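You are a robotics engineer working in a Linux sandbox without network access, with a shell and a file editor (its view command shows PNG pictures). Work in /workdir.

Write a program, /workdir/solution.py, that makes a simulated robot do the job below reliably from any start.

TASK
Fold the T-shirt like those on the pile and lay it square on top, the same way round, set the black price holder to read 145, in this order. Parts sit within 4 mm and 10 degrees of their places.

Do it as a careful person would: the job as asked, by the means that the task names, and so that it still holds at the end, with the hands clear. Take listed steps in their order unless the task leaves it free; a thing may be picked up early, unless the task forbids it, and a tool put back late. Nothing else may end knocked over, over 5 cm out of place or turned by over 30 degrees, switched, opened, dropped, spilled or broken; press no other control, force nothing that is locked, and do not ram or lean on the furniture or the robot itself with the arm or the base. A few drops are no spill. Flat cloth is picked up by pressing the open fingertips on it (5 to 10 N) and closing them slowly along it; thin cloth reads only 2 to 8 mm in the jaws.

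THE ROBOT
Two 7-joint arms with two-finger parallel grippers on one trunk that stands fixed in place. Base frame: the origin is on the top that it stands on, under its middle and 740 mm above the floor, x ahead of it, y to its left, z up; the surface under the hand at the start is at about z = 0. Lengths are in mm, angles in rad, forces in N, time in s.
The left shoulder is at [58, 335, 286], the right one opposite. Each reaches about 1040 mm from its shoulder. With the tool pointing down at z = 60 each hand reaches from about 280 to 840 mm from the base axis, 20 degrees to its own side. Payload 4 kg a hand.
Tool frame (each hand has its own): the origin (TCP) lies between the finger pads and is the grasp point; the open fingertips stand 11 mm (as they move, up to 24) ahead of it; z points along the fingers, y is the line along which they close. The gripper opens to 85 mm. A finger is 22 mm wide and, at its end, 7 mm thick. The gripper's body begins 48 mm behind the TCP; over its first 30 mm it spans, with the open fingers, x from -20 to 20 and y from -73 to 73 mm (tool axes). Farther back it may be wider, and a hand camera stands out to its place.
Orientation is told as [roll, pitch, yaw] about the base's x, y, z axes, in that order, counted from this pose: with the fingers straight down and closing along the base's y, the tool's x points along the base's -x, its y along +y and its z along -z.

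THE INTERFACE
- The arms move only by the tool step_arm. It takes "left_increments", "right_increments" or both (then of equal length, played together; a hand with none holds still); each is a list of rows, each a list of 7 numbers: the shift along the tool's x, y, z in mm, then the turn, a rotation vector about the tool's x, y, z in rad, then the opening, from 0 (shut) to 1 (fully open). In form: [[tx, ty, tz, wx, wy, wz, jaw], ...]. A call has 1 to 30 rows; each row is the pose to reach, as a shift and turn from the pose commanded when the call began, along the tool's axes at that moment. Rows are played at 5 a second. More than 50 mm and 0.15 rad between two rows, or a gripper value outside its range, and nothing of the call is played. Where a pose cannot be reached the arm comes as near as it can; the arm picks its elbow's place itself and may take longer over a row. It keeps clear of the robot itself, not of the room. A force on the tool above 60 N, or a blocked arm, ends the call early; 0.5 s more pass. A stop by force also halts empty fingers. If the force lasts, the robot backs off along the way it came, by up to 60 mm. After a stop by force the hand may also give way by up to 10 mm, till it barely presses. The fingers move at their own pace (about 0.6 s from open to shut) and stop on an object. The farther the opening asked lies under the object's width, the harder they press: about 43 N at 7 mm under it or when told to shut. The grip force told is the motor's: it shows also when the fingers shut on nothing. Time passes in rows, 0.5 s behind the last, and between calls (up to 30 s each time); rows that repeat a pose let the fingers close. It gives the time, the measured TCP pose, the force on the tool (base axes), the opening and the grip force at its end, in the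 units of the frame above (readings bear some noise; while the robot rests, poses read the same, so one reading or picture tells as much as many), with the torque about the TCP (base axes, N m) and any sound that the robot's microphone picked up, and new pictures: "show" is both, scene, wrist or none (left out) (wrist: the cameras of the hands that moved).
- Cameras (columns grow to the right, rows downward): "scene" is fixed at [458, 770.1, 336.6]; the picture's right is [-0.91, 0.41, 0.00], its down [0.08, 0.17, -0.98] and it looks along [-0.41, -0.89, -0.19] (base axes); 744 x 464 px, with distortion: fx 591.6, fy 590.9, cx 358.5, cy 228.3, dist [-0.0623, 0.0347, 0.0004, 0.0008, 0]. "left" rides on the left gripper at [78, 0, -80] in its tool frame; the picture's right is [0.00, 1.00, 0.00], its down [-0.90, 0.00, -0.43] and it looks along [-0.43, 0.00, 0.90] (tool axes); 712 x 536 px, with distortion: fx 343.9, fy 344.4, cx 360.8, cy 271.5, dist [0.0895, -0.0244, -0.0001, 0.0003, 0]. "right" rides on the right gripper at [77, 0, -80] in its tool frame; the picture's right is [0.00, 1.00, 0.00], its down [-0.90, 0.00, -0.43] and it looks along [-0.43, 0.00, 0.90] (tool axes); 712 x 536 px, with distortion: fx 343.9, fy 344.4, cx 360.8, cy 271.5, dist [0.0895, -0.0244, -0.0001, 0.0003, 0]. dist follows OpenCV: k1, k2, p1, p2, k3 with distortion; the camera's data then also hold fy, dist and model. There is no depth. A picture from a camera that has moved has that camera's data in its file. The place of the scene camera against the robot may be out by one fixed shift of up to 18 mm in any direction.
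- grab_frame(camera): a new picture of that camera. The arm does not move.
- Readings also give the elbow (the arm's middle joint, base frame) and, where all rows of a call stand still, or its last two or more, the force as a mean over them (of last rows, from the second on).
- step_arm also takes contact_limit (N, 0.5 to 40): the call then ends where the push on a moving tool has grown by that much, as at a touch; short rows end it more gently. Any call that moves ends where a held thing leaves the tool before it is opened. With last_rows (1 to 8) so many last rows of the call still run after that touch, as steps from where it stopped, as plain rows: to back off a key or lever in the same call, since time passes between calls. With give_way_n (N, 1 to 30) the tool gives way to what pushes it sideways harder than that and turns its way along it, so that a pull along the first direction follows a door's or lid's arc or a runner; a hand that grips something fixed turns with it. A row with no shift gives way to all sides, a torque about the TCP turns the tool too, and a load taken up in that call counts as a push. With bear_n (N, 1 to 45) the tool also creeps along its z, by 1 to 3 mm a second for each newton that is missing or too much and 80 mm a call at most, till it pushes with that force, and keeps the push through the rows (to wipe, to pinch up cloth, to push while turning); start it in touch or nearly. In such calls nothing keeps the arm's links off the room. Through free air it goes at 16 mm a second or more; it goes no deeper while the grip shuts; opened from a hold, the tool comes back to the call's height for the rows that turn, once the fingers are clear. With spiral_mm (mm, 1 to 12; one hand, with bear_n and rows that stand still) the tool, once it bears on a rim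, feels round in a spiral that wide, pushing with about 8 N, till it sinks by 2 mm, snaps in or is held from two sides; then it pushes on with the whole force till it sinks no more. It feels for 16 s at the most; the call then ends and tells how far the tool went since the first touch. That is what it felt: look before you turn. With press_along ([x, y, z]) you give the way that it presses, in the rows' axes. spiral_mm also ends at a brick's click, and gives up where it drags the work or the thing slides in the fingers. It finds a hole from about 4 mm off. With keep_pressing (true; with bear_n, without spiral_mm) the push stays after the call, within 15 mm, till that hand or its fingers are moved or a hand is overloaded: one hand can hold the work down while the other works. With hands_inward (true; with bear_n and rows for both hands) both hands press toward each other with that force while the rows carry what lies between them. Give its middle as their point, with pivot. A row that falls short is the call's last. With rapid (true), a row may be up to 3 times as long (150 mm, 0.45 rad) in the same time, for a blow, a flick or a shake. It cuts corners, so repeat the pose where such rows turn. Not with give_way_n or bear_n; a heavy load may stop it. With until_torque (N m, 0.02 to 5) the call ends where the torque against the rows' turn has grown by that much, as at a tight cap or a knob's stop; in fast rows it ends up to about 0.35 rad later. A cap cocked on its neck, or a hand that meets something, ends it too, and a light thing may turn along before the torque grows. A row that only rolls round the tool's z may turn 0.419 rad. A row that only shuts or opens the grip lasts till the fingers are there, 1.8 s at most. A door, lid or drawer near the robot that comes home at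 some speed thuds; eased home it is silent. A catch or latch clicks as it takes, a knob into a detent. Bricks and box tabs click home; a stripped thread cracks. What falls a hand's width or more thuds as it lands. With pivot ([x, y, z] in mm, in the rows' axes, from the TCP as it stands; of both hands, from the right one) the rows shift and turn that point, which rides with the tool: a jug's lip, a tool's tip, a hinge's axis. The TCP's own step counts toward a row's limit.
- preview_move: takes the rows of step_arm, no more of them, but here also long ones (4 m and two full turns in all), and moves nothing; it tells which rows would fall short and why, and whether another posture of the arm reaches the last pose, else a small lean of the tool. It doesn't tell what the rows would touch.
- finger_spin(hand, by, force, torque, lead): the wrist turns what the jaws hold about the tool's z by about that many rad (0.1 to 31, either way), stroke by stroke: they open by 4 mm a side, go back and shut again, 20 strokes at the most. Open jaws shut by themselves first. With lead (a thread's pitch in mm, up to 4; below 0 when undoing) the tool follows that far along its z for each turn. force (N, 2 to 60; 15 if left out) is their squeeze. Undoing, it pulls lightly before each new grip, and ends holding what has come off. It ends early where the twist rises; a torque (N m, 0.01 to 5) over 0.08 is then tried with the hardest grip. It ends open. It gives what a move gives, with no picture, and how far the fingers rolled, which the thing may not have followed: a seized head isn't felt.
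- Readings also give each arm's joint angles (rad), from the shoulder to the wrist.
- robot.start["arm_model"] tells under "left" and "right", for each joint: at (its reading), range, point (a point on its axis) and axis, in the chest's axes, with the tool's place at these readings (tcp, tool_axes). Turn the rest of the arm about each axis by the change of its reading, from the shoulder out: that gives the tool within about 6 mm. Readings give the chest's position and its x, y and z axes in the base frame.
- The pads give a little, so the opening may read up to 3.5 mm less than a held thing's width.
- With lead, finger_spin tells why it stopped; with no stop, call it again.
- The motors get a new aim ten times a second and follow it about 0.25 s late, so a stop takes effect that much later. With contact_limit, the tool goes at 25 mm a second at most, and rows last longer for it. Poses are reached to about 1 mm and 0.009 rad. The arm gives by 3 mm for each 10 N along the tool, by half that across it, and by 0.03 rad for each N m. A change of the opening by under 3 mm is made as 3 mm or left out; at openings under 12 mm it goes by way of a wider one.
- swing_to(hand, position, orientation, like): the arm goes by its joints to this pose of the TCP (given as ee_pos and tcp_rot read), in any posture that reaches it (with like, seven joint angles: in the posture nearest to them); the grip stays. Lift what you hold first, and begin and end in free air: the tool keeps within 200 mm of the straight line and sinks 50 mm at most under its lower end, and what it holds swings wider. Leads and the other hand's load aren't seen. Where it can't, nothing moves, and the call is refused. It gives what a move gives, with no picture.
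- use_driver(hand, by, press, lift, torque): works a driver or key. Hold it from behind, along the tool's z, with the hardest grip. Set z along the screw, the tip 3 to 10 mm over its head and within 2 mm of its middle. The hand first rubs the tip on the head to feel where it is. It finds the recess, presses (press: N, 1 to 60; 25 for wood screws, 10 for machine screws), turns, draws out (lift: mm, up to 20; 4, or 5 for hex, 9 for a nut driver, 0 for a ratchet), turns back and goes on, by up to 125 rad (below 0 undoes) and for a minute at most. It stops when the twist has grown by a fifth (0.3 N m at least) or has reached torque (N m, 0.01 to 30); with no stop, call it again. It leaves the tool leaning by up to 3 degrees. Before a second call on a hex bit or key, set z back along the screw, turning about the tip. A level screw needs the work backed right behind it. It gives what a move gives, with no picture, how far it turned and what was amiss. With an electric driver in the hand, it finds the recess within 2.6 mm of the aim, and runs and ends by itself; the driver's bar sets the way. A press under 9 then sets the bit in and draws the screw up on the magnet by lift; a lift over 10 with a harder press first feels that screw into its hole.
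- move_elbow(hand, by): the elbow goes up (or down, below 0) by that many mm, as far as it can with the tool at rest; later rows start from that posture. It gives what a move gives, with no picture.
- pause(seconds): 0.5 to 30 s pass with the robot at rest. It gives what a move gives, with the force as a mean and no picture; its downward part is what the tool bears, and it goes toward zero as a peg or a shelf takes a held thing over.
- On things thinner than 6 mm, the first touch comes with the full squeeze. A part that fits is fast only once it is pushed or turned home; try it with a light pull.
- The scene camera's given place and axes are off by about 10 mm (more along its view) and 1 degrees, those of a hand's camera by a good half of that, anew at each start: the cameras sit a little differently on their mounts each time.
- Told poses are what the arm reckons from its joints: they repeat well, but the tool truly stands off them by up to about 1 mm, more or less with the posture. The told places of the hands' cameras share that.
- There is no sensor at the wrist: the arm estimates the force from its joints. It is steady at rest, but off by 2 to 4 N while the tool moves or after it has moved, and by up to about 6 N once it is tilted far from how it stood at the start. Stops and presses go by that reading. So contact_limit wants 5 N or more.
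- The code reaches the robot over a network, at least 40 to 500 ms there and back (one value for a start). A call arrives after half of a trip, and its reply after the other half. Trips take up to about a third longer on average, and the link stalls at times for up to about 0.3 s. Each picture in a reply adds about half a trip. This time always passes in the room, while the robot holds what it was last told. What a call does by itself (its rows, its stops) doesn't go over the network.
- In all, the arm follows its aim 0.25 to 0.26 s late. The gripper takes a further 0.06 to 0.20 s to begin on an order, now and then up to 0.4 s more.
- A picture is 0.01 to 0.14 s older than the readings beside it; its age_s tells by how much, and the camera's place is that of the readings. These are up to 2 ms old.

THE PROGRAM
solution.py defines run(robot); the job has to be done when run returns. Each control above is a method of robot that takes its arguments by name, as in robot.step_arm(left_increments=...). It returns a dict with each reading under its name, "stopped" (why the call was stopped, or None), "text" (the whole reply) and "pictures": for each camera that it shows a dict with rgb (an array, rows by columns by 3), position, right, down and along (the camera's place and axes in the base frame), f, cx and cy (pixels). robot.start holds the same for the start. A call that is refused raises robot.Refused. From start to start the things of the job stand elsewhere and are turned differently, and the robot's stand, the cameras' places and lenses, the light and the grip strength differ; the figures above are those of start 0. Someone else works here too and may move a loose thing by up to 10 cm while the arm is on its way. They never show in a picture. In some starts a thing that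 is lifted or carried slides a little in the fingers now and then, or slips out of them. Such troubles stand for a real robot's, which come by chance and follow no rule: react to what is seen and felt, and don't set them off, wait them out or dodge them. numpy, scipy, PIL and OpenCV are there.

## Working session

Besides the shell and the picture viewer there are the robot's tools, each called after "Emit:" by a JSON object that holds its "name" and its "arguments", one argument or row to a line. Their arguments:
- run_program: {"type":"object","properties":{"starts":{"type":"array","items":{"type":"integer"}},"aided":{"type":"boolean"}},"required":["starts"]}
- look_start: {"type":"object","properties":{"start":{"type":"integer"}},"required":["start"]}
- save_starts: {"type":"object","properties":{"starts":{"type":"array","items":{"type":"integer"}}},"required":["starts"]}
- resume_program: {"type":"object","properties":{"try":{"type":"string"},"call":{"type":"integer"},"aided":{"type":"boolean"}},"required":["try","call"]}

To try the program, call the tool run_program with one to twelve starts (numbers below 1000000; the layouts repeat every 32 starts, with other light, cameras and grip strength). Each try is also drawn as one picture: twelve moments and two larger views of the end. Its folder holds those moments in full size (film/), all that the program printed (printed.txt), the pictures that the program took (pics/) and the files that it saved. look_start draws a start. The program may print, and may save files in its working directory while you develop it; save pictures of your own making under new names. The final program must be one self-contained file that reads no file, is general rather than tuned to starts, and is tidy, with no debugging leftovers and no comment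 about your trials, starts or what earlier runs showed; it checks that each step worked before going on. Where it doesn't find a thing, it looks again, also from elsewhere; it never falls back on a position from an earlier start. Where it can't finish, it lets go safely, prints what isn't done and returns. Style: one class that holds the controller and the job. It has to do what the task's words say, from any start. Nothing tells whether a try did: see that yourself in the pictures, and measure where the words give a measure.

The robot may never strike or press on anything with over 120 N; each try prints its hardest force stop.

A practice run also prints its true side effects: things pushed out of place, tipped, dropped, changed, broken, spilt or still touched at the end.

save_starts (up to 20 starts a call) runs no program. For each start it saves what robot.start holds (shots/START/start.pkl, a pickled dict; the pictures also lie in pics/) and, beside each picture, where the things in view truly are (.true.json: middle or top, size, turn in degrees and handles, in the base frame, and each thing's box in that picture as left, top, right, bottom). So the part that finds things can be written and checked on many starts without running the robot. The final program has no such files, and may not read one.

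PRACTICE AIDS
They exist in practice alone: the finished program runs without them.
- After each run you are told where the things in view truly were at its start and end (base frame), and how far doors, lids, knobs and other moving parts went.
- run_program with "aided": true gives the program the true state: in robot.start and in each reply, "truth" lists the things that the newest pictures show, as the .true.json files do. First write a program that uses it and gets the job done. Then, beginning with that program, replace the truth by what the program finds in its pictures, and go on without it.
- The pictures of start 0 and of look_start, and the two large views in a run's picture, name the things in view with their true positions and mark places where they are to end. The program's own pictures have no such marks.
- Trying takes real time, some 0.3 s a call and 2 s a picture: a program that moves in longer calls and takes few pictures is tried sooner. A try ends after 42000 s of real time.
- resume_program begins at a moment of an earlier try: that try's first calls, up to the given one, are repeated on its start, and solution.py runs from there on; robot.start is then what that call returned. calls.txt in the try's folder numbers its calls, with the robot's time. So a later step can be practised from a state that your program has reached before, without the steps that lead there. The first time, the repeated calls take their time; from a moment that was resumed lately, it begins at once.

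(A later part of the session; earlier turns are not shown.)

```bash
cd /workdir && sed -n 420,800p dev/job.py
```

```text
        change = turn - wrap(bearing(left - right) - np.pi / 2)
        first = {h: [aim(points[h][:2] + SIDE[h] * 10 * unit(right - left), points[h][2] + 70)] for h in HANDS}
        return joined(first, *[self.pair(middle + (1 - share) * ((left + right) / 2 - middle), turn - (1 - share) * change, span, height * z, change / 3)
                               for share, height in ((1 / 3, 0.6), (2 / 3, 0.9), (1, 1))])

    def stretch(self, most=570):
        """Draws the hands apart till the cloth is taut."""
        out = np.r_[unit(self.pose("left")[:3] - self.pose("right")[:3]) * (most - self.span()) / 2, 0, 0, 0]
        self.move({h: self.pose(h) + SIDE[h] * out for h in HANDS}, speed=60, contact_limit=5)
        return self.holds(HANDS)

    def lay(self, end, back, turn, drop):
        """Lays hanging cloth that long so that it trails from the hands at end along back, and lets go."""
        span = self.span() - 12
        steps = zip((1, 0.85, 0.6, 0.4, 0.2, 0), (1, 0.68, 0.42, 0.27, 0.13, 0), (0, 0, 0.3, 0.7, 1, 1))
        held = self.carry(joined(*[self.pair(end + way * back, turn, span - gather * max(span - 340, 0), 14 + height * (drop + 20))
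                                   for way, height, gather in steps]))
        self.put_down()
        return held

    def trail(self, hand, low):
        """Wishes that hang the shirt from one hand and draw it out over the table; the way to its far end."""
        start, end = np.array([520, self.lane - 80 * SIDE[hand]]), np.array([220, self.lane + 160 * SIDE[hand]])
        return [aim([400, self.lane], 400), aim(start, 590), aim(start + 0.15 * (end - start), 0.6 * 590 + 0.4 * low), aim(end, low)], unit(start - end)

    def hang_out(self, mask):
        """Hangs the shirt by one end, then by its lowest point, and lays it down held by the two farthest corners."""
        middle = GRID[mask].mean(0)
        grips = [self.corner(mask, way) for way in heading(np.arange(0, 6.28, 0.4))]
        grip = max(grips, key=lambda g: np.linalg.norm(g[0] - middle) - self.clearance(g[0]) - 3 * self.plan_pick({"right": g}, {"right": []})[1])
        for hand, low in (("right", 200), ("left", 280)):
            wishes, back = self.trail(hand, low)
            wishes = [aim(grip[0], 70), *wishes]
            if not self.pick({hand: grip}, {hand: wishes}, 0.5):
                return False
            self.drop([OTHER[hand]])
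            self.stand_by(OTHER[hand])
            if not self.carry({hand: wishes}):
                return False
            shots = [shot for x, y in ((380, 130), (520, 40)) for shot in self.glance({OTHER[hand]: (x, y)})]
            mask = self.find_shirt(shots)[0]
            if not mask.any():
                return False
            grip = self.corner(mask, back)
            note("trail", self.find_shirt(shots), [grip])
        if not self.pick({"right": grip}, {"right": [aim([400, self.lane - 200], 300)]}, 0.5):
            return False
        return self.spread(np.array([200, self.lane]), 310)

    def spread(self, end, drop, turn=0.0, back=None):
        """Lifts what both hands hold, draws it taut and lays it down."""
        if not self.carry(self.hoist({h: self.pose(h) for h in HANDS}, turn, drop + 45)) or not self.stretch():
            return False
        note("SPAN", self.span())
        return self.lay(end, np.array([min(drop + 80, 650 - end[0]), 0]) if back is None else back, turn, drop)

    def respread(self, grips, end, drop, turn=0.0, back=None):
        return self.pick(grips, self.hoist({h: np.r_[g[0], 0] for h, g in grips.items()}, turn, drop + 45)) and self.spread(end, drop, turn, back)

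    def spread_by_apex(self, mask):
        """Lays the shirt down anew by the corner that hung lowest and the nearer of the two that were held."""
        apex = self.corner(mask, heading(0.0))
        ends = {h: self.corner(mask, unit([-1, SIDE[h]])) for h in HANDS}
        hand = min(HANDS, key=lambda h: abs(np.linalg.norm(ends[h][0] - apex[0]) - 280))
        grips = {hand: ends[hand], OTHER[hand]: apex}
        note("apex", None, grips.values())
        return self.respread(grips, np.array([175, self.lane - 25 * SIDE[hand]]), 420)

    def spread_by_hem(self, corners, face_up):
        """Lays the shirt face down by its hem. Where the hands would cross, it first gets a quarter turn."""
        grips = dict(zip(HANDS, corners[::-1] if face_up == (self.ahead > 0) else corners))
        turn = wrap(bearing(grips["left"][0] - grips["right"][0]) - np.pi / 2)
        note("hem", None, corners)
        if abs(turn) > 1.85:
            quarter, end = -np.sign(turn) * np.pi / 2, np.array([375, self.lane + 80])
            if not self.respread({h: grips[OTHER[h]] for h in HANDS}, end, 412, quarter, np.array([0, -200])):
                return False
            mask = self.look()[0]
            ways = {h: -SIDE[h] * across(heading(quarter)) for h in HANDS}
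            grips = {h: self.corner(mask, unit(way + [0, 1]), end + 150 * way + [0, 15]) for h, way in ways.items()}
            note("quarter", None, grips.values())
        end = np.array([self.hem_x + 28 * self.ahead, self.lane])
        return self.respread(grips, end, 412, back=np.array([(650 if self.ahead > 0 else 260) - end[0], 0]))

    def lay_out(self):
        """Gets the shirt to lie flat on its face, turned against the pile. Gives its place and outline."""
        spreads = 0
        for _ in range(10):
            mask, colours = self.look()
            if not mask.any():
                mask, colours = self.find_shirt(self.survey(40))
            if not mask.any():
                return None
            place, corners = self.find_hem(mask)
            face_up = self.shows_print(mask, colours)
            if corners and not face_up and self.ahead * np.cos(place[2]) > 0.95:
                place = self.find_middle(mask, place)
                note("flat", (place, self.flatness(mask, place)))
                if min(self.flatness(mask, place) - FLAT) > 0 and self.ahead * np.cos(place[2]) > 0.978:
                    return place, mask
            if corners:
                spreads = int(self.spread_by_hem(corners, face_up))
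            elif 0 < spreads < 3:
                spreads = (spreads + 1) * self.spread_by_apex(mask)
            else:
                spreads = int(self.hang_out(mask))
            self.put_down()
        return None

    def fold_over(self, moves, opening=0.35):
        """Takes points of the cloth's edge, one a hand, in arcs to their goals and lays them down there at a height."""
        grips, arcs = [], []
        for start, goal, z in moves:
            way, height = unit(goal - start), 14 + 0.31 * np.linalg.norm(goal - start)
            grips.append((start, way))
            arcs.append([aim(start + share * (goal - start), rise * height + share * z * (1 - rise), lean=-lean * way)
                         for share, rise, lean in ((0.15, 0.7, 0), (0.5, 1, 0), (0.85, 0.7, 0.3), (1, 0, 0.4))])
        if len(moves) == 1:
            self.stand_by(OTHER[self.hand_for(moves[0][0])])
            hands = [self.hand_for(moves[0][0])]
        else:
            hands = min(HANDS, HANDS[::-1], key=lambda order: self.plan_pick(dict(zip(order, grips)), dict(zip(order, arcs)))[0])
        grips, arcs = dict(zip(hands, grips)), dict(zip(hands, arcs))
        note("grips", None, grips.values())
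        if self.pick(grips, arcs, opening):
            self.carry(arcs, speed=150)
            self.grip(hands, opening)
            self.carry({h: [aim(self.pose(h)[:2] + 20 * way, self.pose(h)[2] + 80, lean=-0.4 * way)] for h, (_, way) in grips.items()})
        self.drop()

    @staticmethod
    def overhangs(mask, place, side):
        """Moves that fold in the hem's corner and the sleeve on one side, as far as they lie beyond the crease."""
        points = local(GRID[mask], place) * [1, side]
        hem = np.percentile(points[:, 0], 1)
        moves = []
        for first, last, z in ((hem + 22, hem + 40, 14), (290, 375, 22)):
            part = points[(points[:, 0] > first) & (points[:, 0] < last)]
            if len(part) and part[:, 1].max() > CREASE + 20:
                x, y = part[part[:, 1] > part[:, 1].max() - 12, 0].mean(), part[:, 1].max() - 11
                moves.append((*placed(np.array([[x, y], [x, 2 * CREASE - y]]) * [1, side], place), z))
        return moves

    def fold_sides(self, place, mask):
        """Folds the flat shirt to a strip. Gives the strip's place and outline, if it is even."""
        for _ in range(5):
            moves = max((self.overhangs(mask, place, side) for side in (1, -1)), key=len)
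            if moves:
                self.fold_over(moves)
                mask = self.look()[0]
        strip, half, fill, excess = self.find_box(mask, place[2])
        note("strip", (strip, half, fill, excess), strip)
        return (strip, mask) if half[0] > 178 and 72 < half[1] < 104 and excess < 26 else None

    def fold_shoulders(self, place, mask):
        """Draws the strip out by its shoulders and rolls them back over the hem, so low that the sleeves stay in.

        Gives the packet's place and half sides, if it is neat.
        """
        points, ahead, grips = local(GRID[mask], place), heading(place[2]), {}
        for hand in HANDS:
            side = SIDE[hand] * self.ahead
            y = side * (np.percentile(side * points[points[:, 0] > points[:, 0].max() - 60, 1], 98) - 15)
            grips[hand] = placed([points[abs(points[:, 1] - y) < 8, 0].max() - 18, y], place), -ahead
        note("grips", None, grips.values())
        track = ((25, 40, 0), (135, 50, 0.3), (120, 100, 0.3), (20, 125, 0.3), (-160, 120, 0.3), (-275, 75, 0.4), (-340, 26, 0.5))
        wishes = {h: [aim(grips[h][0] + shift * ahead, z, lean=lean * ahead) for shift, z, lean in track] for h in HANDS}
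        if self.pick(grips, wishes):
            self.carry(wishes, speed=150)
            self.grip(HANDS, 0.4)
            self.carry({h: [aim(self.pose(h)[:2] - 20 * ahead, self.pose(h)[2] + 80, lean=0.4 * ahead)] for h in HANDS})
        self.drop()
        mask, colours = self.look(self.hem_x + 185 * self.ahead)
        packet, half, fill, excess = self.find_box(mask, place[2] + np.pi)
        note("packet", (packet, half, fill, excess, self.shows_print(mask, colours)), packet)
        return (packet, half) if abs(half - FOLDED).max() < 20 and excess < 26 and self.shows_print(mask, colours) else None

    def scoops(self, packet, half, depth):
        """The way on which both hands take the packet by its sides near the fold and lay it on the pile, collar first."""
        here = np.r_[placed([CLAMP - half[0], 0], packet), packet[2]]
        there = np.r_[placed([CLAMP - half[0], 0], self.pile), packet[2] + wrap(self.pile[2] - packet[2])]
        stations = [(here, *station) for station in ((0, -52, 80), (0, -52, 10), (0, 0, 10), (0, 0, 60), (20, 0, PILE_TOP + 190))]
        stations += [(there, ahead, reach, PILE_TOP + z) for ahead, reach, z in
                     ((135, 0, 190), (125, 0, 150), (65, 0, 105), (20, 0, 60), (0, 0, 24), (0, -55, 30), (0, -55, 130))]
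        ways = {}
        for hand in HANDS:
            side, options = -SIDE[hand] * self.ahead, []
            for toe, tilt, camera in itertools.product(np.arange(-0.8, 0.81, 0.1), (0.55, 0.7, 0.85), (0, np.pi)):
                inward = side * (toe - np.pi / 2)
                yaw = inward + side * np.pi / 2 + camera
                way = np.array([np.r_[placed([ahead, side * (half[1] - depth)] + reach * heading(inward), place), z, place[2] + yaw, tilt * heading(inward - yaw)]
                                for place, ahead, reach, z in stations])
                way[:, 3] -= 2 * np.pi * np.round(self.posture(hand, way)[5].mean() / (2 * np.pi))
                strain = self.strain({hand: way, OTHER[hand]: np.broadcast_to(self.rest(OTHER[hand]), way.shape)}).max()
                options.append((strain + 25 * toe ** 2 - 40 * tilt + 2 * abs(self.posture(hand, way)[5]).max(), way, (strain, toe, tilt, camera)))
            ways[hand] = min(options, key=lambda option: option[0])[1]
            note("scoop", (hand, np.round(min(options, key=lambda option: option[0])[2], 2)))
        return [dict(zip(HANDS, way)) for way in zip(*ways.values())]

    def transfer(self, packet, half):
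        """Scoops the packet up with all its layers, draws it taut and lays it on the pile."""
        self.locate_pile()
        above, beside, under, lifted, *laying, down, out, clear = self.scoops(packet, half, 27)
        self.travel({h: np.r_[above[h], 0.6] for h in HANDS})
        self.move({h: beside[h] + [0, 0, 28, 0, 0, 0] for h in HANDS})
        for hand in HANDS:
            self.move({hand: beside[hand]}, speed=25, contact_limit=5)
        level = {h: self.pose(h)[2] for h in HANDS}
        for deeper in (0, 0.25):
            thin = [h for h in HANDS if self.jaw[h] or self.now[h + "_finger_gap"] < 5]
            if thin:
                self.grip(thin, 0.6)
                self.move({h: np.r_[(under[h] + deeper * (under[h] - beside[h]))[:2], level[h], under[h][3:]] for h in thin}, speed=60)
                self.grip(thin, 0.0)
                note("gaps", [self.now[h + "_finger_gap"] for h in HANDS])
        if not self.holds(HANDS):
            return False
        self.move({h: np.r_[self.pose(h)[:2], lifted[h][2:]] for h in HANDS}, speed=150)
        self.stretch(self.span() + 44)
        wider = (self.span() - np.linalg.norm(lifted["left"][:2] - lifted["right"][:2])) / 2 - 3
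        note("wider", wider)
        for way in (*laying, down, out, clear):
            apart = unit(way["left"][:2] - way["right"][:2])
            for hand in HANDS:
                way[hand][:2] += SIDE[hand] * wider * apart
        if not self.move(*laying[:2], speed=150) or not self.holds(HANDS):
            return False
        note("scene")
        self.move(*laying[2:], down, speed=120)
        self.grip(HANDS, 0.4)
        self.move(out, clear, speed=120)
        return True

    def fold_shirt(self):
        """Lays the shirt out, folds it and stacks it; begins anew where a step comes out badly."""
        for _ in range(4):
            flat = self.lay_out()
            if not flat:
                return False
            strip = self.fold_sides(*flat)
            packet = strip and self.fold_shoulders(*strip)
            if packet and self.transfer(*packet):
                return True
            self.put_down()
        return False

    # ------------------------------------------------------------------ seeing

    def picture(self, hand):
        shot = self.call("grab_frame", camera=hand)["pictures"][hand]
        return {**self.mounted(shot, self.mount[hand]), "open": self.jaw[hand] > 0.9}

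    def view(self, hand, target, yaw, distance, lean=0.0):
        """Pictures of a point with the camera on the side yaw: one, or none where the arm can't."""
        steps = np.array([0, -0.2, 0.2, -0.4, 0.4])
        poses = np.array(list(itertools.product([0], [0], [0], wrap(yaw) + np.array([0, -2, 2]) * np.pi, lean + steps, steps)))
        poses[:, :3] = target - axes(poses) @ (CAMERA + distance * SIGHT)
        strain = self.strain_of(hand, poses)
        best = np.argmin(strain + 10 * np.hypot(poses[:, 4] - lean, poses[:, 5]) + 0.1 * abs(poses[:, 3] - self.pose(hand)[3]))
        if strain[best] > 5:
            return []
        self.travel({hand: np.r_[poses[best], not self.holds([hand])]})
        return [self.picture(hand)]

    @staticmethod
    def mounted(shot, fix):
        """The picture with its camera shifted and turned on its mount by fix."""
        frame = np.array([shot["right"], shot["down"], shot["along"]])
        right, down, along = Rotation.from_rotvec(fix[3:] / 400).as_matrix() @ frame
        return {**shot, "position": shot["position"] + fix[:3] @ frame, "right": right, "down": down, "along": along}

    @staticmethod
    def project(shot, points):
        off = np.asarray(points, float) - shot["position"]
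        depth = np.maximum(off @ shot["along"], 1e-3)
        x, y = np.clip(off @ shot["right"] / depth, -1.6, 1.6), np.clip(off @ shot["down"] / depth, -1.6, 1.6)
        k1, k2, p1, p2, k3 = shot["dist"]
        r = np.minimum(x * x + y * y, 2.0)
        gain = 1 + r * (k1 + r * (k2 + r * k3))
        return np.stack([shot["cx"] + shot["f"] * (x * gain + 2 * p1 * x * y + p2 * (r + 2 * x * x)),
                         shot["cy"] + shot["fy"] * (y * gain + p1 * (r + 2 * y * y) + 2 * p2 * x * y)], -1)

    @staticmethod
    def rays(shot, pixels):
        lens = np.array([[shot["f"], 0, shot["cx"]], [0, shot["fy"], shot["cy"]], [0, 0, 1]])
        flat = cv2.undistortPoints(np.array(pixels, float).reshape(-1, 1, 2), lens, np.array(shot["dist"], float))[:, 0]
        return flat[:, :1] * shot["right"] + flat[:, 1:] * shot["down"] + shot["along"]

    def ground(self, shot, pixels, z=0.0):
        rays = self.rays(shot, pixels)
        return shot["position"] + rays * ((z - shot["position"][2]) / rays[:, 2:])

    def sample(self, shot, points, image=None):
        """The picture's values at an array of points; nan outside of it and behind the fingers."""
        image = shot["rgb"] if image is None else image
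        u, v = np.moveaxis(self.project(shot, points).astype(np.float32), -1, 0)
        values = cv2.remap(image, u, v, cv2.INTER_LINEAR).astype(np.float32)
        hidden = (v > 335) & (abs(u - shot["cx"]) > 100) if shot.get("open", True) else v > 295
        values[hidden | (u < 1) | (u > image.shape[1] - 2) | (v < 1) | (v > image.shape[0] - 2)] = np.nan
        return values

    def overhead(self, shots, z, grid=GRID):
        """A map of the plane at height z: the median of the pictures, black where none shows it."""
        stack = np.sort([self.sample(shot, raised(grid, z)) for shot in shots], 0)
        count = np.isfinite(stack).sum(0, keepdims=True)
        return np.nan_to_num(np.take_along_axis(stack, np.maximum(count - 1, 0) // 2, 0) + np.take_along_axis(stack, count // 2, 0))[0] / 2

    def matches(self, shots, reach):
        """Pixels at which pairs of pictures show the same spot of the table's plane."""
        step, size = 1.5, 18
        middle = np.mean([shot["position"][:2] for shot in shots], 0)
        grid = raised(np.stack(np.meshgrid(*[np.arange(m - 360, m + 360, step) for m in middle], indexing="ij"), -1), 0.0)
        edge, maps, found = size + reach, [], []
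        for shot in shots:
            flat = self.sample(shot, grid, np.log(cv2.GaussianBlur(shot["rgb"].astype(np.float32).mean(2), (0, 0), 0.7) + 12))
            seen = cv2.erode(np.isfinite(flat).astype(np.uint8), np.ones((41, 41)))
            flat = np.nan_to_num(flat, nan=np.nanmean(flat))
            detail = cv2.GaussianBlur(flat, (0, 0), 0.8) - cv2.GaussianBlur(flat, (0, 0), 4)
            maps.append((np.tanh(detail / 0.02), np.pad(seen[edge:-edge - 1, edge:-edge - 1], (edge, edge + 1))))
        for i, j in itertools.combinations(range(len(shots)), 2):
            (first, seen), (second, also_seen) = maps[i], maps[j]
            spots, pairs = cv2.goodFeaturesToTrack(first, 120, 0.02, 14, mask=seen & also_seen, blockSize=15), []
            for x, y in [] if spots is None else spots[:, 0].astype(int):
                score = cv2.matchTemplate(second[y - edge:y + edge + 1, x - edge:x + edge + 1],
                                          first[y - size:y + size + 1, x - size:x + size + 1], cv2.TM_CCOEFF_NORMED)
                _, best, _, (u, v) = cv2.minMaxLoc(score)
                if best > 0.55 and 0 < min(u, v) and max(u, v) < 2 * reach:
                    w = score[v - 1:v + 2, u - 1:u + 2].astype(float)
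                    twist = (w[0, 0] + w[2, 2] - w[0, 2] - w[2, 0]) / 4
                    curve = np.array([[w[:, 1] @ [1, -2, 1], twist], [twist, w[1] @ [1, -2, 1]]])
                    if np.linalg.eigvalsh(curve)[1] < -0.008:
                        peak = np.array([v, u]) - reach - np.linalg.solve(curve, [w[2, 1] - w[0, 1], w[1, 2] - w[1, 0]]) / 2
                        pairs.append((grid[y, x], grid[y, x] + np.r_[peak * step, 0]))
            if pairs:
                found.append((i, j, *(self.project(shots[k], spots) for k, spots in zip((i, j), zip(*pairs)))))
        return found

    def calibrate(self, shots):
        """Finds how a hand's camera sits on its mount, from the grain of the table in several of its pictures."""
        fix = np.zeros(6)
        for reach, scales in ((24, (8, 3, 1.5)), (5, (1, 0.6))):
            matches = self.matches([self.mounted(shot, fix) for shot in shots], reach)

            def misses(trial):
                moved = [self.mounted(shot, trial) for shot in shots]
                return np.concatenate([self.ground(moved[i], a) - self.ground(moved[j], b) for i, j, a, b in matches])[:, :2]

            for scale in np.repeat(scales, 4) if matches else ():
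                miss = misses(fix)
                slope = np.stack([misses(fix + step) - miss for step in np.eye(6)], -1).reshape(-1, 6)
                weighted = slope.T * np.repeat((1 + (miss ** 2).sum(1) / scale ** 2) ** -2, 2)
                fix = fix - np.linalg.solve(weighted @ slope + 0.05 * np.eye(6), weighted @ miss.ravel() + 0.05 * fix)
        return fix

    def survey(self, shift=0.0):
        """Pictures of the whole table from both hands, with which their cameras are calibrated."""
        shots = {h: [] for h in HANDS}
        self.mount = {h: np.zeros(6) for h in HANDS}
        for poses in zip(*SURVEY.values()):
            self.travel({h: np.r_[pose[0] + shift, pose[1], pose[2] + shift, pose[3:], not self.holds([h])] for h, pose in zip(SURVEY, poses)})
            for hand in HANDS:
                shots[hand].append(self.picture(hand))
        self.mount = {h: self.calibrate(shots[h]) for h in HANDS}
        return [self.mounted(shot, self.mount[h]) for h in HANDS for shot in shots[h]]

    @staticmethod
    def search(score, mean, spread, rounds=10, count=300):
        """Maximises score, which rates rows of numbers, by drawing ever nearer round the best."""
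        random = np.random.default_rng(0)
        mean, shape = np.array(mean, float), np.diag(np.array(spread, float))
        for _ in range(rounds):
            trials = mean + random.standard_normal((count, len(mean))) @ shape
            best = trials[np.argsort(-score(trials))[:count // 10]]
            mean, shape = best.mean(0), np.linalg.cholesky(0.75 * np.cov(best.T) + 0.25 * shape.T @ shape).T
        return mean, score(mean[None])[0]

    def fit_edges(self, shots, edges, place, spread):
        """The place near the given one at which a thing's edges lie best on those in the pictures, and how well."""
        counts = [max(2, int(np.linalg.norm(b - a) / 7)) for a, b in edges]
        points = np.concatenate([np.linspace(a, b, count + 2)[1:-1] for (a, b), count in zip(edges, counts)])
        along = np.repeat(unit(edges[:, 1] - edges[:, 0]), counts, 0)
```

```bash
cd /workdir && sed -n 800,1255p dev/job.py
```

```text
        along = np.repeat(unit(edges[:, 1] - edges[:, 0]), counts, 0)
        for blur, share in ((2.0, 1.0), (0.7, 0.3)):
            views, turn = [], frames(place)
            for shot in shots:
                image = cv2.GaussianBlur(np.log(cv2.GaussianBlur(shot["rgb"].astype(np.float32), (0, 0), 0.5) + 12), (0, 0), blur)
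                dv, du = np.gradient(image, axis=(0, 1))
                u, v = across(unit(self.project(shot, place[:3] + (points + along) @ turn.T) - self.project(shot, place[:3] + points @ turn.T))).T
                views.append((shot, blur * np.stack([du * du, 2 * du * dv, dv * dv], -1).sum(2), np.c_[u * u, u * v, v * v]))

            def score(places):
                where = places[:, None, :3] + points @ frames(places).swapaxes(1, 2)
                step = np.sqrt(np.maximum(np.nan_to_num([(self.sample(shot, where, image) * way).sum(-1) for shot, image, way in views]), 0))
                return (step / (step + 0.12)).mean((0, 2))

            place, quality = self.search(score, place, share * np.array(spread))
        return place, quality

    @staticmethod
    def bar(angle, hx, hy, cell, y=0.0, hole=None):
        """A kernel that averages a map over a turned rectangle, or over a frame round a hole."""
        size = int(np.hypot(hx, hy + abs(y)) / cell) + 2
        grid = cell * (np.moveaxis(np.indices((2 * size + 1,) * 2), 0, -1) - size)
        off = abs(np.stack([grid @ heading(angle), grid @ across(heading(angle)) - y], -1))
        outer, inner = (np.clip((half - off) / cell + 0.5, 0, 1).prod(-1) for half in ([hx, hy], hole or [-cell, -cell]))
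        return ((outer - inner) / (outer - inner).sum()).astype(np.float32)

    def rectangles(self, inside, outside, hx, hy, rim=12):
        """For each cell of GRID, the best score and turn of a rectangle rated by two maps: in it and round it."""
        angles = np.arange(0, np.pi, 0.08)
        scores = np.array([cv2.filter2D(inside.astype(np.float32), -1, self.bar(a, hx - 4, hy - 4, CELL))
                           + cv2.filter2D(outside.astype(np.float32), -1, self.bar(a, hx + 4 + rim, hy + 4 + rim, CELL, hole=[hx + 4, hy + 4]))
                           for a in angles])
        return scores.max(0), angles[scores.argmax(0)]

    def off_robot(self):
        feet = np.array([*(s[:2] for s in self.shoulder.values()), self.boxes["stand"][:2]])
        return np.linalg.norm(GRID[:, :, None] - feet, axis=-1).min(-1) > 90

    # ------------------------------------------------------------------ seeing the shirts

    def find_pile(self, shots, where=True):
        """The place of the pile, turned toward the collar, which lies away from the print; and how well it fits."""
        blue = is_blue(self.overhead(shots, PILE_TOP)) & where
        filled = sum(patches(cv2.morphologyEx(blue.astype(np.uint8), cv2.MORPH_CLOSE, np.ones((7, 7))), 5000), np.zeros(blue.shape))
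        score, angle = self.rectangles(filled, -filled, *FOLDED)
        best = np.unravel_index(score.argmax(), score.shape)
        near = np.linalg.norm(GRID - GRID[best], axis=-1) < 190
        points, inside = GRID[near][::3], 2 * filled[near][::3] - 1

        def overlap(places):
            return np.array([np.clip((FOLDED - abs(local(points, p))).min(-1) / 6 + 0.5, 0, 1) @ inside for p in places])

        place = self.search(overlap, np.r_[GRID[best], angle[best]], [3, 3, 0.04], 5, 60)[0]
        within = local(GRID, place)
        if within[~blue & (abs(within) < FOLDED - 14).all(-1), 0].sum() > 0:
            place[2] += np.pi
        return np.r_[place[:2], wrap(place[2])], score[best]

    def locate_pile(self):
        """Looks at the pile from close by, and notes where it lies now."""
        shots = self.views(np.r_[self.pile[:2], PILE_TOP], self.pile[2] + np.pi * np.array([0.5, 1, 1.5]), 330, -0.25)
        pile, fit = self.find_pile(shots, np.linalg.norm(GRID - self.pile[:2], axis=-1) < 250) if shots else (None, 0)
        note("pile", (self.pile, pile, fit, len(shots)))
        if fit > 0.8:
            self.pile = np.r_[pile[:2], self.pile[2] + wrap(2 * (pile[2] - self.pile[2])) / 2]
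            self.boxes["pile"] = (*self.pile, *(FOLDED + 10), PILE_TOP + 4)

    def find_edge(self, shots, y):
        """The x at which the table ends ahead of the robot, near this y."""
        strip = self.overhead(shots, 0.0)[:, abs(GRID[0, :, 1] - y) < 130]
        tint = np.log((strip[..., 0] + 8) / (strip[..., 2] + 8))
        wood = np.median(tint[(GRID[:, 0, 0] > 130) & (GRID[:, 0, 0] < 500)][tint[(GRID[:, 0, 0] > 130) & (GRID[:, 0, 0] < 500)] > 0])
        like = (abs(tint - wood) < 0.3 * wood) | is_blue(strip)
        return GRID[np.cumsum((like.mean(1) - 0.5) * (GRID[:, 0, 0] > 200)).argmax(), 0, 0]

    def find_shirt(self, shots):
        """The cells of GRID that the loose shirt covers in all pictures, and their colours."""
        x, y, turn, hx, hy, top = self.boxes["pile"]
        corners = placed(ring(hx - 6, hy - 6, 0)[:, 0], np.array([x, y, turn]))
        votes, views = [], []
        for shot in shots:
            hull = cv2.convexHull(self.project(shot, raised(corners, top)).astype(np.int32))
            image = np.dstack([shot["rgb"], cv2.fillConvexPoly(np.zeros(shot["rgb"].shape[:2], np.uint8), hull, 255)])
            view = self.sample(shot, raised(GRID, 6.0), image)
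            view[view[..., 3] > 0] = np.nan
            views.append(view[..., :3])
            blue = cv2.morphologyEx(is_blue(view[..., :3]).astype(np.uint8), cv2.MORPH_CLOSE, np.ones((7, 7)))
            votes.append(np.where(np.isnan(view[..., 0]), 0, 2 * sum(patches(blue, 200), np.zeros(blue.shape)) - 1))
        mask = (np.sum(votes, 0) > 0) & ((abs(local(GRID, np.array([x, y, turn]))) - [hx, hy]).max(-1) > -10)
        found = patches(cv2.morphologyEx(mask.astype(np.uint8), cv2.MORPH_CLOSE, np.ones((3, 3))), 2500)
        return (found[0] if found else mask & False), np.array(views)

    def glance(self, spots):
        """Pictures of the lane from above, for each hand from an x and a distance to its side."""
        self.travel({h: np.array([x, self.lane + y * SIDE[h], 400, SIDE[h] * np.pi / 2, -0.12, 0, 1]) for h, (x, y) in spots.items()})
        return [self.picture(h) for h in spots]

    def look(self, x=None):
        found = self.find_shirt(self.glance({h: (x or self.hem_x + 225 * self.ahead, 130) for h in HANDS}))
        note("look", found)
        return found

    @staticmethod
    def shape(points):
        """1 at the points that lie on the flat shirt, else 0."""
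        drawn = cv2.fillPoly(np.zeros((600, 600), np.uint8), [(SHIRT + [100, 300]).astype(np.int32)[:, ::-1]], 1)
        index = np.clip(points + [100, 300], 0, 599).astype(int)
        return drawn[index[..., 0], index[..., 1]]

    def find_hem(self, mask):
        """The place of the flat shirt that covers the cloth best, and grips at its hem's corners if both lie open."""
        def weight(points):
            hem = np.clip(1 - points[..., 0] / 120, 0, 1) * (0.5 + abs(points[..., 1]) / 153)
            rim = (points[..., 0] > -25) & (points[..., 0] < 170) & (abs(points[..., 1]) < 178)
            return np.where(self.shape(points), 1 + hem, -2.0 * rim).astype(np.float32)

        coarse, cells = mask[::4, ::4].astype(np.float32), 4 * CELL * (np.moveaxis(np.indices((81, 81)), 0, -1) - 40)
        angles = np.arange(0, 2 * np.pi, 0.1)
        scores = np.array([cv2.filter2D(coarse, -1, weight(local(cells, np.array([0, 0, a])) + [200, 0]), borderType=cv2.BORDER_CONSTANT) for a in angles])
        best = np.unravel_index(scores.argmax(), scores.shape)
        points = GRID[::2, ::2][mask[::2, ::2]]
        place = self.search(lambda places: np.array([weight(local(points, np.r_[p[:2], p[2]]) + [200, 0]).sum() for p in places]),
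                            np.r_[GRID[::4, ::4][best[1:]], angles[best[0]]], [4, 4, 0.04], 4, 60)[0]
        place = np.r_[placed([-200, 0], place), wrap(place[2])]
        wanted = placed([[0, 153], [0, -153]], place)
        corners = [self.corner(mask, heading(place[2] + side * 0.75 * np.pi), near) for side, near in zip((1, -1), wanted)]
        body = mask[(abs(local(GRID, place) - [120, 0]) < [110, 140]).all(-1)].mean()
        off = max(np.linalg.norm(point - near) for (point, _), near in zip(corners, wanted))
        note("hemfit", (round(body, 2), round(off), mask.sum() * 4 / 125000), place)
        return place, corners if off < 62 and body > 0.88 else None

    def find_middle(self, mask, place):
        """The place of the flat shirt by its sides and shoulders, however its sleeves and hem lie."""
        points = GRID[::2, ::2][np.linalg.norm(GRID[::2, ::2] - placed([200, 0], place), axis=-1) < 300]
        covered = mask[::2, ::2][np.linalg.norm(GRID[::2, ::2] - placed([200, 0], place), axis=-1) < 300]
        x, y = local(points, place).T
        weight = (2.0 * covered - 1) * (x > 50) * ((abs(y) < 125) | (x < 225))
        best = self.search(lambda places: np.array([weight @ self.shape(local(points, p) + [200, 0]) for p in places]),
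                           np.r_[placed([200, 0], place), place[2]], [8, 6, 0.04], 6, 60)[0]
        return np.r_[placed([-200, 0], best), best[2]]

    @staticmethod
    def find_box(mask, turn):
        """The rectangle, turned about so, that holds the cloth but for its tips.

        Gives its place and half sides, the share of it that is filled, and how far the tips stick out.
        """
        points, boxes = GRID[mask] if mask.any() else GRID[0, :1], []
        for trial in turn + np.arange(-0.3, 0.3, 0.01):
            low, high = np.percentile(local(points, np.array([0, 0, trial])), [3, 97], axis=0)
            boxes.append((np.r_[placed((low + high) / 2, np.array([0, 0, trial])), trial], (high - low) / 1.88))
        place, half = min(boxes, key=lambda box: box[1].prod())
        out = (abs(local(points, place)) - half).max(-1)
        return place, half, (out < 0).sum() * CELL ** 2 / (4 * half.prod() + 1), out.max()

    def flatness(self, mask, place):
        """Shares of the flat shirt's outline that are filled: each sleeve and shoulder, the collar and the body."""
        points = local(GRID, place)
        inside, x, y = self.shape(points) > 0, points[..., 0], points[..., 1]
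        parts = [y > 165, y < -165, (x > 345) & (y > 60), (x > 345) & (y < -60), (x > 345) & (abs(y) < 60), x < 250]
        return np.array([mask[inside & part].mean() for part in parts])

    @staticmethod
    def shows_print(mask, colours):
        inner = cv2.erode(mask.astype(np.uint8), np.ones((9, 9))) > 0
        light = np.fmin.reduce(colours[:, inner, 0] / (colours[:, inner, 2] + 10))
        return (light > 0.85).sum() * CELL ** 2 > 500

    def corner(self, mask, way, near=None, inset=16):
        """A grip at the cloth's farthest point in a direction: a point just inside of it, and the way in."""
        points = GRID[mask & (GRID[..., 0] < self.edge - 6)]
        if near is not None:
            points = points[np.linalg.norm(points - near, axis=1) < np.linalg.norm(points - near, axis=1).min() + 70]
        end = points[(points @ way).argmax()]
        points = points[np.linalg.norm(points - end, axis=1) < 50]
        inward = unit(points.mean(0) - end)
        depth = points @ inward
        return points[depth < depth.min() + 2 * inset].mean(0) * 0.5 + (end + inset * inward) * 0.5, inward

    def choose_lane(self, y):
        """The y, near the given one, at which the flat shirt keeps clearest of the other things."""
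        outline = np.concatenate([np.linspace(a, b, 6) for a, b in zip(SHIRT, SHIRT[1:])] + [[[x, y] for x in (380, 420) for y in (-235, 235)]])
        options = y + np.arange(-120, 121, 5)
        points = outline * [self.ahead, 1] + np.c_[np.full(len(options), self.hem_x), options][:, None]
        gaps = np.min([(abs(local(points, np.array(box[:3]))) - box[3:5]).max(-1) for box in self.boxes.values()], 0)
        return options[np.exp(-gaps / 20).sum(1).argmin()]

    # ------------------------------------------------------------------ the price

    def find_holder(self, shots, where=True):
        """The rough place of the holder: a colourless bar on the warm colours of the table and boards."""
        image = self.overhead(shots, 14.0)
        warmth = (image[..., 0] - image[..., 2]) / (image.sum(-1) + 20)
        warmth /= np.median(warmth[image.sum(-1) > 60])
        grey = np.clip(1.6 - 2 * abs(warmth), 0, 1) * image.any(-1) * self.off_robot()
        score, angle = self.rectangles(grey, np.clip(2 * warmth - 0.6, 0, 1), 78, 25)
        best = np.unravel_index((score * where).argmax(), score.shape)
        return np.r_[GRID[best], 31, angle[best], 0, 0]

    def find_board(self, shots):
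        """The place of the brown board near the holder that the tiles stand on."""
        image = self.overhead(shots, 5.0)
        red = np.log((image[..., 0] + 8) / (image[..., 1] + 8))
        brown = np.clip((red - np.median(red[image.sum(-1) > 60])) / 0.06 - 0.7, 0, 1)
        score, angle = self.rectangles(brown, -brown, 85, 100)
        best = np.unravel_index((score - np.linalg.norm(GRID - self.holder[:2], axis=-1) / 1000).argmax(), score.shape)
        return np.r_[GRID[best], 6, angle[best], 0, 0]

    def find_tiles(self, shots, near):
        """Places of upright tiles: outlines at the height of their tops that all pictures show alike."""
        steps, angles = np.arange(-140, 140, 1.0), np.arange(0, np.pi, 0.13)
        grid = np.stack(np.meshgrid(near[0] + steps, near[1] + steps, indexing="ij"), -1)
        slopes = np.array([np.gradient(cv2.GaussianBlur(np.log(self.sample(shot, raised(grid, TILE_TOP)) + 12), (0, 0), 0.8), axis=(0, 1)) for shot in shots])
        seen, scores = np.isfinite(slopes).all((1, 4)).sum(0), []
        for angle in angles:
            total = 0
            for way, hx, hy, y, weight in ((angle + np.pi / 2, 0.5, 15, 3, 1.0), (angle, 0.5, 2, 18, 0.5)):
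                step = np.nan_to_num(np.linalg.norm(np.tensordot(heading(way), slopes, (0, 1)), axis=-1))
                step = ((step / (step + 0.08)).sum(0) / (seen + 1)).astype(np.float32)
                total += weight * np.minimum(*(cv2.filter2D(step, -1, self.bar(way + np.pi / 2, hy, hx, 1.0, side)) for side in (y, -y)))
            scores.append(total)
        score, angle = np.max(scores, 0), angles[np.argmax(scores, 0)]
        places = []
        for _ in range(len(PRICE) + 3):
            best = np.unravel_index(score.argmax(), score.shape)
            places.append(self.fit_edges(shots, TILE, np.r_[grid[best], TILE_TOP, angle[best], 0, 0], [2, 2, 0.5, 0.05, 0.001, 0.001])[0])
            score[np.linalg.norm(grid - grid[best], axis=-1) < 25] = -9
        return places

    def faces(self, shots, place):
        """The front of a tile in each picture that shows it well: 1 on the tile's colour, less on ink."""
        x, z = np.meshgrid(np.arange(-15, 15, 0.5), np.arange(-3, -40, -0.5))
        turn, faces = frames(place), []
        for shot in shots:
            grey = self.sample(shot, place[:3] + np.stack([x, 0 * x - 3, z], -1) @ turn.T).sum(-1) + 10
            if unit(shot["position"] - place[:3]) @ turn[:, 1] < -0.3 and np.isfinite(grey).all():
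                faces.append(np.minimum(grey / np.percentile(grey, 70), 1).astype(np.float32))
        return faces

    @staticmethod
    def likeness(face, digit):
        """How well (up to 1) a tile's front shows this digit, upright."""
        if face.std() < 0.06:
            return 0.0
        drawn = cv2.putText(np.zeros((200, 200), np.uint8), digit, (40, 160), cv2.FONT_HERSHEY_SIMPLEX, 5.5, 255, 28)
        x, y, width, height = cv2.boundingRect(drawn)
        scores = []
        for tall, wide in itertools.product((48, 54, 60), (0.55, 0.65, 0.8)):
            ink = cv2.resize(drawn[y:y + height, x:x + width], (int(wide * tall * width / height), tall), interpolation=cv2.INTER_AREA)
            ink = np.pad(ink, ((3, 3), ((48 - ink.shape[1]) // 2,) * 2)).astype(np.float32)
            scores.append(cv2.matchTemplate(np.pad(1 - face, ((4, 0), (0, 0))), ink, cv2.TM_CCOEFF_NORMED).max())
        return max(scores)

    def read(self, shots, place):
        """How surely the pictures show a digit of the price on a tile at this place, and which."""
        faces = self.faces(shots, place)
        return max((sum(self.likeness(face, digit) for face in faces) / max(len(faces), 1.1), digit) for digit in PRICE)

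    def hand_for(self, point):
        return min(HANDS, key=lambda h: abs(np.linalg.norm(point[:2] - self.shoulder[h][:2]) - 430))

    def views(self, target, yaws, distance, lean=0.0):
        """Pictures of a point from several sides, by the hand that holds a tile or else suits it best."""
        hand = max(HANDS, key=lambda h: (self.holds([h]), h == self.hand_for(target)))
        self.stand_by(OTHER[hand])
        ahead = bearing(target - self.shoulder[hand])
        yaws = sorted(wrap(np.array(yaws) - ahead) + ahead, key=lambda yaw: yaw * np.sign(ahead - self.pose(hand)[3] + 1e-6))
        return [shot for yaw in yaws for shot in self.view(hand, target, yaw, distance, lean)]

    def stand_by(self, hand):
        if np.linalg.norm(self.pose(hand)[:3] - self.rest(hand)[:3]) > 20:
            self.travel({hand: self.rest(hand)})

    def rest(self, hand):
        return np.r_[self.shoulder[hand][:2] + [330, SIDE[hand] * 150], 330, 0, 0, 0]

    def fronts(self, place):
        """Slanting pictures of the fronts of tiles that stand round this place and are turned like it."""
        front = -frames(place)[:, 1]
        return self.views(place[:3] + 85 * front - 25 * UP, bearing(front) + np.array([-1.0, 0, 1.0]), 200, -0.2)

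    def locate_holder(self):
        """Finds the holder from close by: where it last stood, else near there, else anywhere on the table."""
        for reach in (0, 150, 2000):
            near = np.linalg.norm(GRID - self.holder[:2], axis=-1) < max(reach, 150)
            rough = self.find_holder(self.survey(30), near) if reach else self.holder
            shots = self.views(rough[:3], rough[3] + np.pi * np.array([0, 0.5, 1, 1.5]), 190)
            starts = (rough, self.find_holder(shots, near)) if shots else ()
            place, fit = max((self.fit_edges(shots, HOLDER, start, [3, 3, 2, 0.04, 0.03, 0.05]) for start in starts), key=lambda f: f[1], default=(rough, 0))
            note("holder", (place, fit))
            if fit > 0.36:
                self.holder = self.facing(place, self.holder[3])
                return True
        return False

    @staticmethod
    def facing(place, yaw):
        """The place of a thing that is alike from both sides, turned as near to yaw as it can be."""
        turns = np.round((yaw - place[3]) / np.pi)
        return np.r_[place[:3], place[3] + turns * np.pi, place[4:] * (-1) ** turns]

    def locate_tiles(self, digits):
        """The places of these digits' tiles, as far as they stand on or near the board."""
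        shots = self.views(self.board[:3] + 30 * UP, self.board[3] + np.pi * np.array([0, 0.5, 1, 1.5]), 270, -0.15)
        places = self.find_tiles(shots, self.board) if shots else []
        places = [place for place in places if (abs(local(place, self.holder[[0, 1, 3]])) > [85, 25]).any()]
        places = [self.facing(place, places[0][3] + turn) for turn in (0, np.pi) for place in places]
        found = {}
        for first in sorted(places[::len(places) // 2 or 1], key=lambda place: -self.read(shots, place)[0]):
            if not set(digits) <= set(found):
                shots += self.fronts(first)
                readings = sorted(((*self.read(shots, place), place) for place in places), key=lambda reading: reading[0])
                note("read", [(round(r[0], 2), r[1], r[2][:2].round().tolist()) for r in readings[::-1][:5]])
                found = {digit: place for sure, digit, place in readings if sure > 0.66 and digit in digits}
        return found

    def seat(self, digit):
        """The place of a digit's tile when it is in the holder."""
        return np.r_[self.holder[:3] + frames(self.holder) @ [PITCH * (PRICE.index(digit) - 1), 0, TILE_HEIGHT - SLOT_DEPTH], self.holder[3:]]

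    @staticmethod
    def holding(place, yaw, lean):
        """The pose of a hand that holds a tile at a place by its faces, with this yaw and lean against it."""
        turn = frames(place)
        return as_pose(place[:3] - TILE_GRIP * turn[:, 2], turn @ axes([0, 0, 0, yaw, lean, 0]), place[3] + yaw)

    def choose_hold(self, tile, seat):
        """The hand, yaw and lean with which a tile is best taken from its place to its seat."""
        options = []
        for hand, yaw, lean in itertools.product(HANDS, np.pi * np.arange(-2, 3), np.arange(-0.6, 0.61, 0.1)):
            poses = np.array([self.holding(tile, yaw, lean), self.holding(seat, yaw, lean)])
            poses = np.r_[poses, poses + [0, 0, 70, 0, 0, 0]]
            roll = self.posture(hand, poses)[5]
            options.append((self.strain_of(hand, poses).max() + 20 * abs(lean) + abs(roll).max() + 50 * (hand != self.hand_for(tile)), hand, yaw, lean))
        return min(options)[1:]

    def missing(self):
        """The digits that the holder doesn't show in their seats."""
        shots = self.fronts(self.seat(PRICE[1]))
        readings = {digit: self.read(shots, self.seat(digit)) for digit in PRICE}
        note("seated", readings)
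        return [digit for digit, (sure, seen) in readings.items() if sure < 0.5 or seen != digit]

    def take_tile(self, hand, pose):
        """Grips a tile by its faces and draws it out of its stand, if it is there."""
        up = np.r_[UP, 0, 0, 0]
        self.travel({hand: np.r_[pose + 70 * up, 0.3]})
        self.move({hand: pose + (TILE_GRIP + 12) * up})
        if self.move({hand: pose}, speed=25, contact_limit=9):
            self.grip([hand], 0.0)
        if abs(self.now[hand + "_finger_gap"] - 6) > 1:
            self.grip([hand], 0.3)
        self.move({hand: pose + 20 * up}, speed=50)
        self.move({hand: pose + 80 * up})
        return self.holds([hand])

    def put_tile(self, hand, pose, out):
        """Lowers the held tile till it touches and loosens the grip. While the tile then stands too high, feels for the slot."""
        def above(height):
            return {hand: pose + np.r_[height * out, 0, 0, 0]}

        self.move({hand: pose + np.r_[80 * UP, 0, 0, 0]}, above(SLOT_DEPTH + 26))
        note("tile", hand)
        if not self.holds([hand]):
            return False
        if self.move(above(-5), speed=25, contact_limit=7):
            self.move(above(70))
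            return False
        note("short", (self.pose(hand) - pose)[:3])
        for _ in range(3):
            self.grip([hand], 0.16)
            self.move(above(TILE_GRIP + 5), speed=60)
            self.grip([hand], 0.0)
            if not self.holds([hand]):
                break
            self.grip([hand], 0.16)
            self.move(above(SLOT_DEPTH), speed=60)
            self.grip([hand], 0.0)
            self.move(*[above(SLOT_DEPTH)] * 3, bear_n=7, spiral_mm=6, press_along=(-out @ self.tool(hand)[1]).tolist())
            note("spiral", (self.pose(hand) - pose)[:3])
            pose = self.pose(hand) - np.r_[((self.pose(hand) - pose)[:3] @ out) * out, 0, 0, 0]
        self.grip([hand], 0.25)
        self.move(above(70))
        return True

    def insert(self, tile, digit):
        """Takes a tile from its place to its seat; finds the holder anew where the seat isn't felt."""
        tile = np.r_[tile[:3], self.holder[3] + wrap(tile[3] - self.holder[3]), tile[4:]]
        hand, yaw, lean = self.choose_hold(tile, self.seat(digit))
        if not self.take_tile(hand, self.holding(tile, yaw, lean)):
            return False
        for _ in range(3):
            if self.put_tile(hand, self.holding(self.seat(digit), yaw, lean), frames(self.holder)[:, 2]):
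                return True
            if not self.holds([hand]) or not self.locate_holder():
                break
        if self.holds([hand]):
            self.put_tile(hand, self.holding(tile, yaw, lean), UP)
        return False

    def set_price(self):
        """Puts the tiles into the holder one by one, looking anew before each, till it reads the price."""
        self.boxes["pile"] = (*self.boxes["pile"][:5], PILE_TOP + 50)
        del self.boxes["board"], self.boxes["holder"]
        missing, failures = list(PRICE), 0
        while failures < 5 and self.locate_holder():
            tiles = self.locate_tiles(missing)
            note("tiles", tiles)
            if tiles and len(missing) == len(PRICE):
                self.holder = self.facing(self.holder, next(iter(tiles.values()))[3])
            digit = min(tiles, key=lambda d: np.linalg.norm(tiles[d][:2] - self.holder[:2]), default=None)
            if digit and self.insert(tiles[digit], digit):
                missing.remove(digit)
            else:
                failures += 1
                if not digit:
                    self.board = self.find_board(self.survey(15 * failures))
            if not (missing and digit) and self.locate_holder():
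                missing = self.missing()
                if not missing:
                    return True
        return False

    # ------------------------------------------------------------------ the job

    def map_table(self, shots):
        """Notes the things to keep clear of, and chooses the lane in which the shirt is folded."""
        self.pile, fit = self.find_pile(shots)
        self.boxes["pile"] = (*self.pile, *(FOLDED + 10), PILE_TOP + 4)
        self.holder = self.find_holder(shots)
        self.board = self.find_board(shots)
        self.boxes["holder"] = (*self.holder[[0, 1, 3]], 78, 25, 35)
        self.boxes["board"] = (*self.board[[0, 1, 3]], 75, 100, TILE_TOP + 2)
        mask = self.find_shirt(shots)[0]
        if fit < 0.75 or not mask.any():
            return False
        y = GRID[mask][:, 1].mean()
        self.ahead, self.edge = -np.sign(np.cos(self.pile[2])), self.find_edge(shots, y)
        self.hem_x = np.clip(self.edge - 410, 145, 200) if self.ahead > 0 else min(self.edge - 25, 720)
        self.lane = self.choose_lane(y)
        note("map", (self.pile, fit, self.edge, self.lane))
        return True

    def run(self):
        if not any(self.map_table(self.survey(shift)) for shift in (0, 50)):
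            print("Not done: the shirt or its pile was not found, so nothing was folded and the price is not set.")
        elif not self.fold_shirt():
            print("Not done: the shirt does not lie folded on the pile, and the price is not set.")
        elif not self.set_price():
            print("Not done: the holder does not read", PRICE)
        self.put_down()
        self.travel({h: np.r_[self.rest(h), 1.0] for h in HANDS})


def run(robot):
    Job(robot).run()
```

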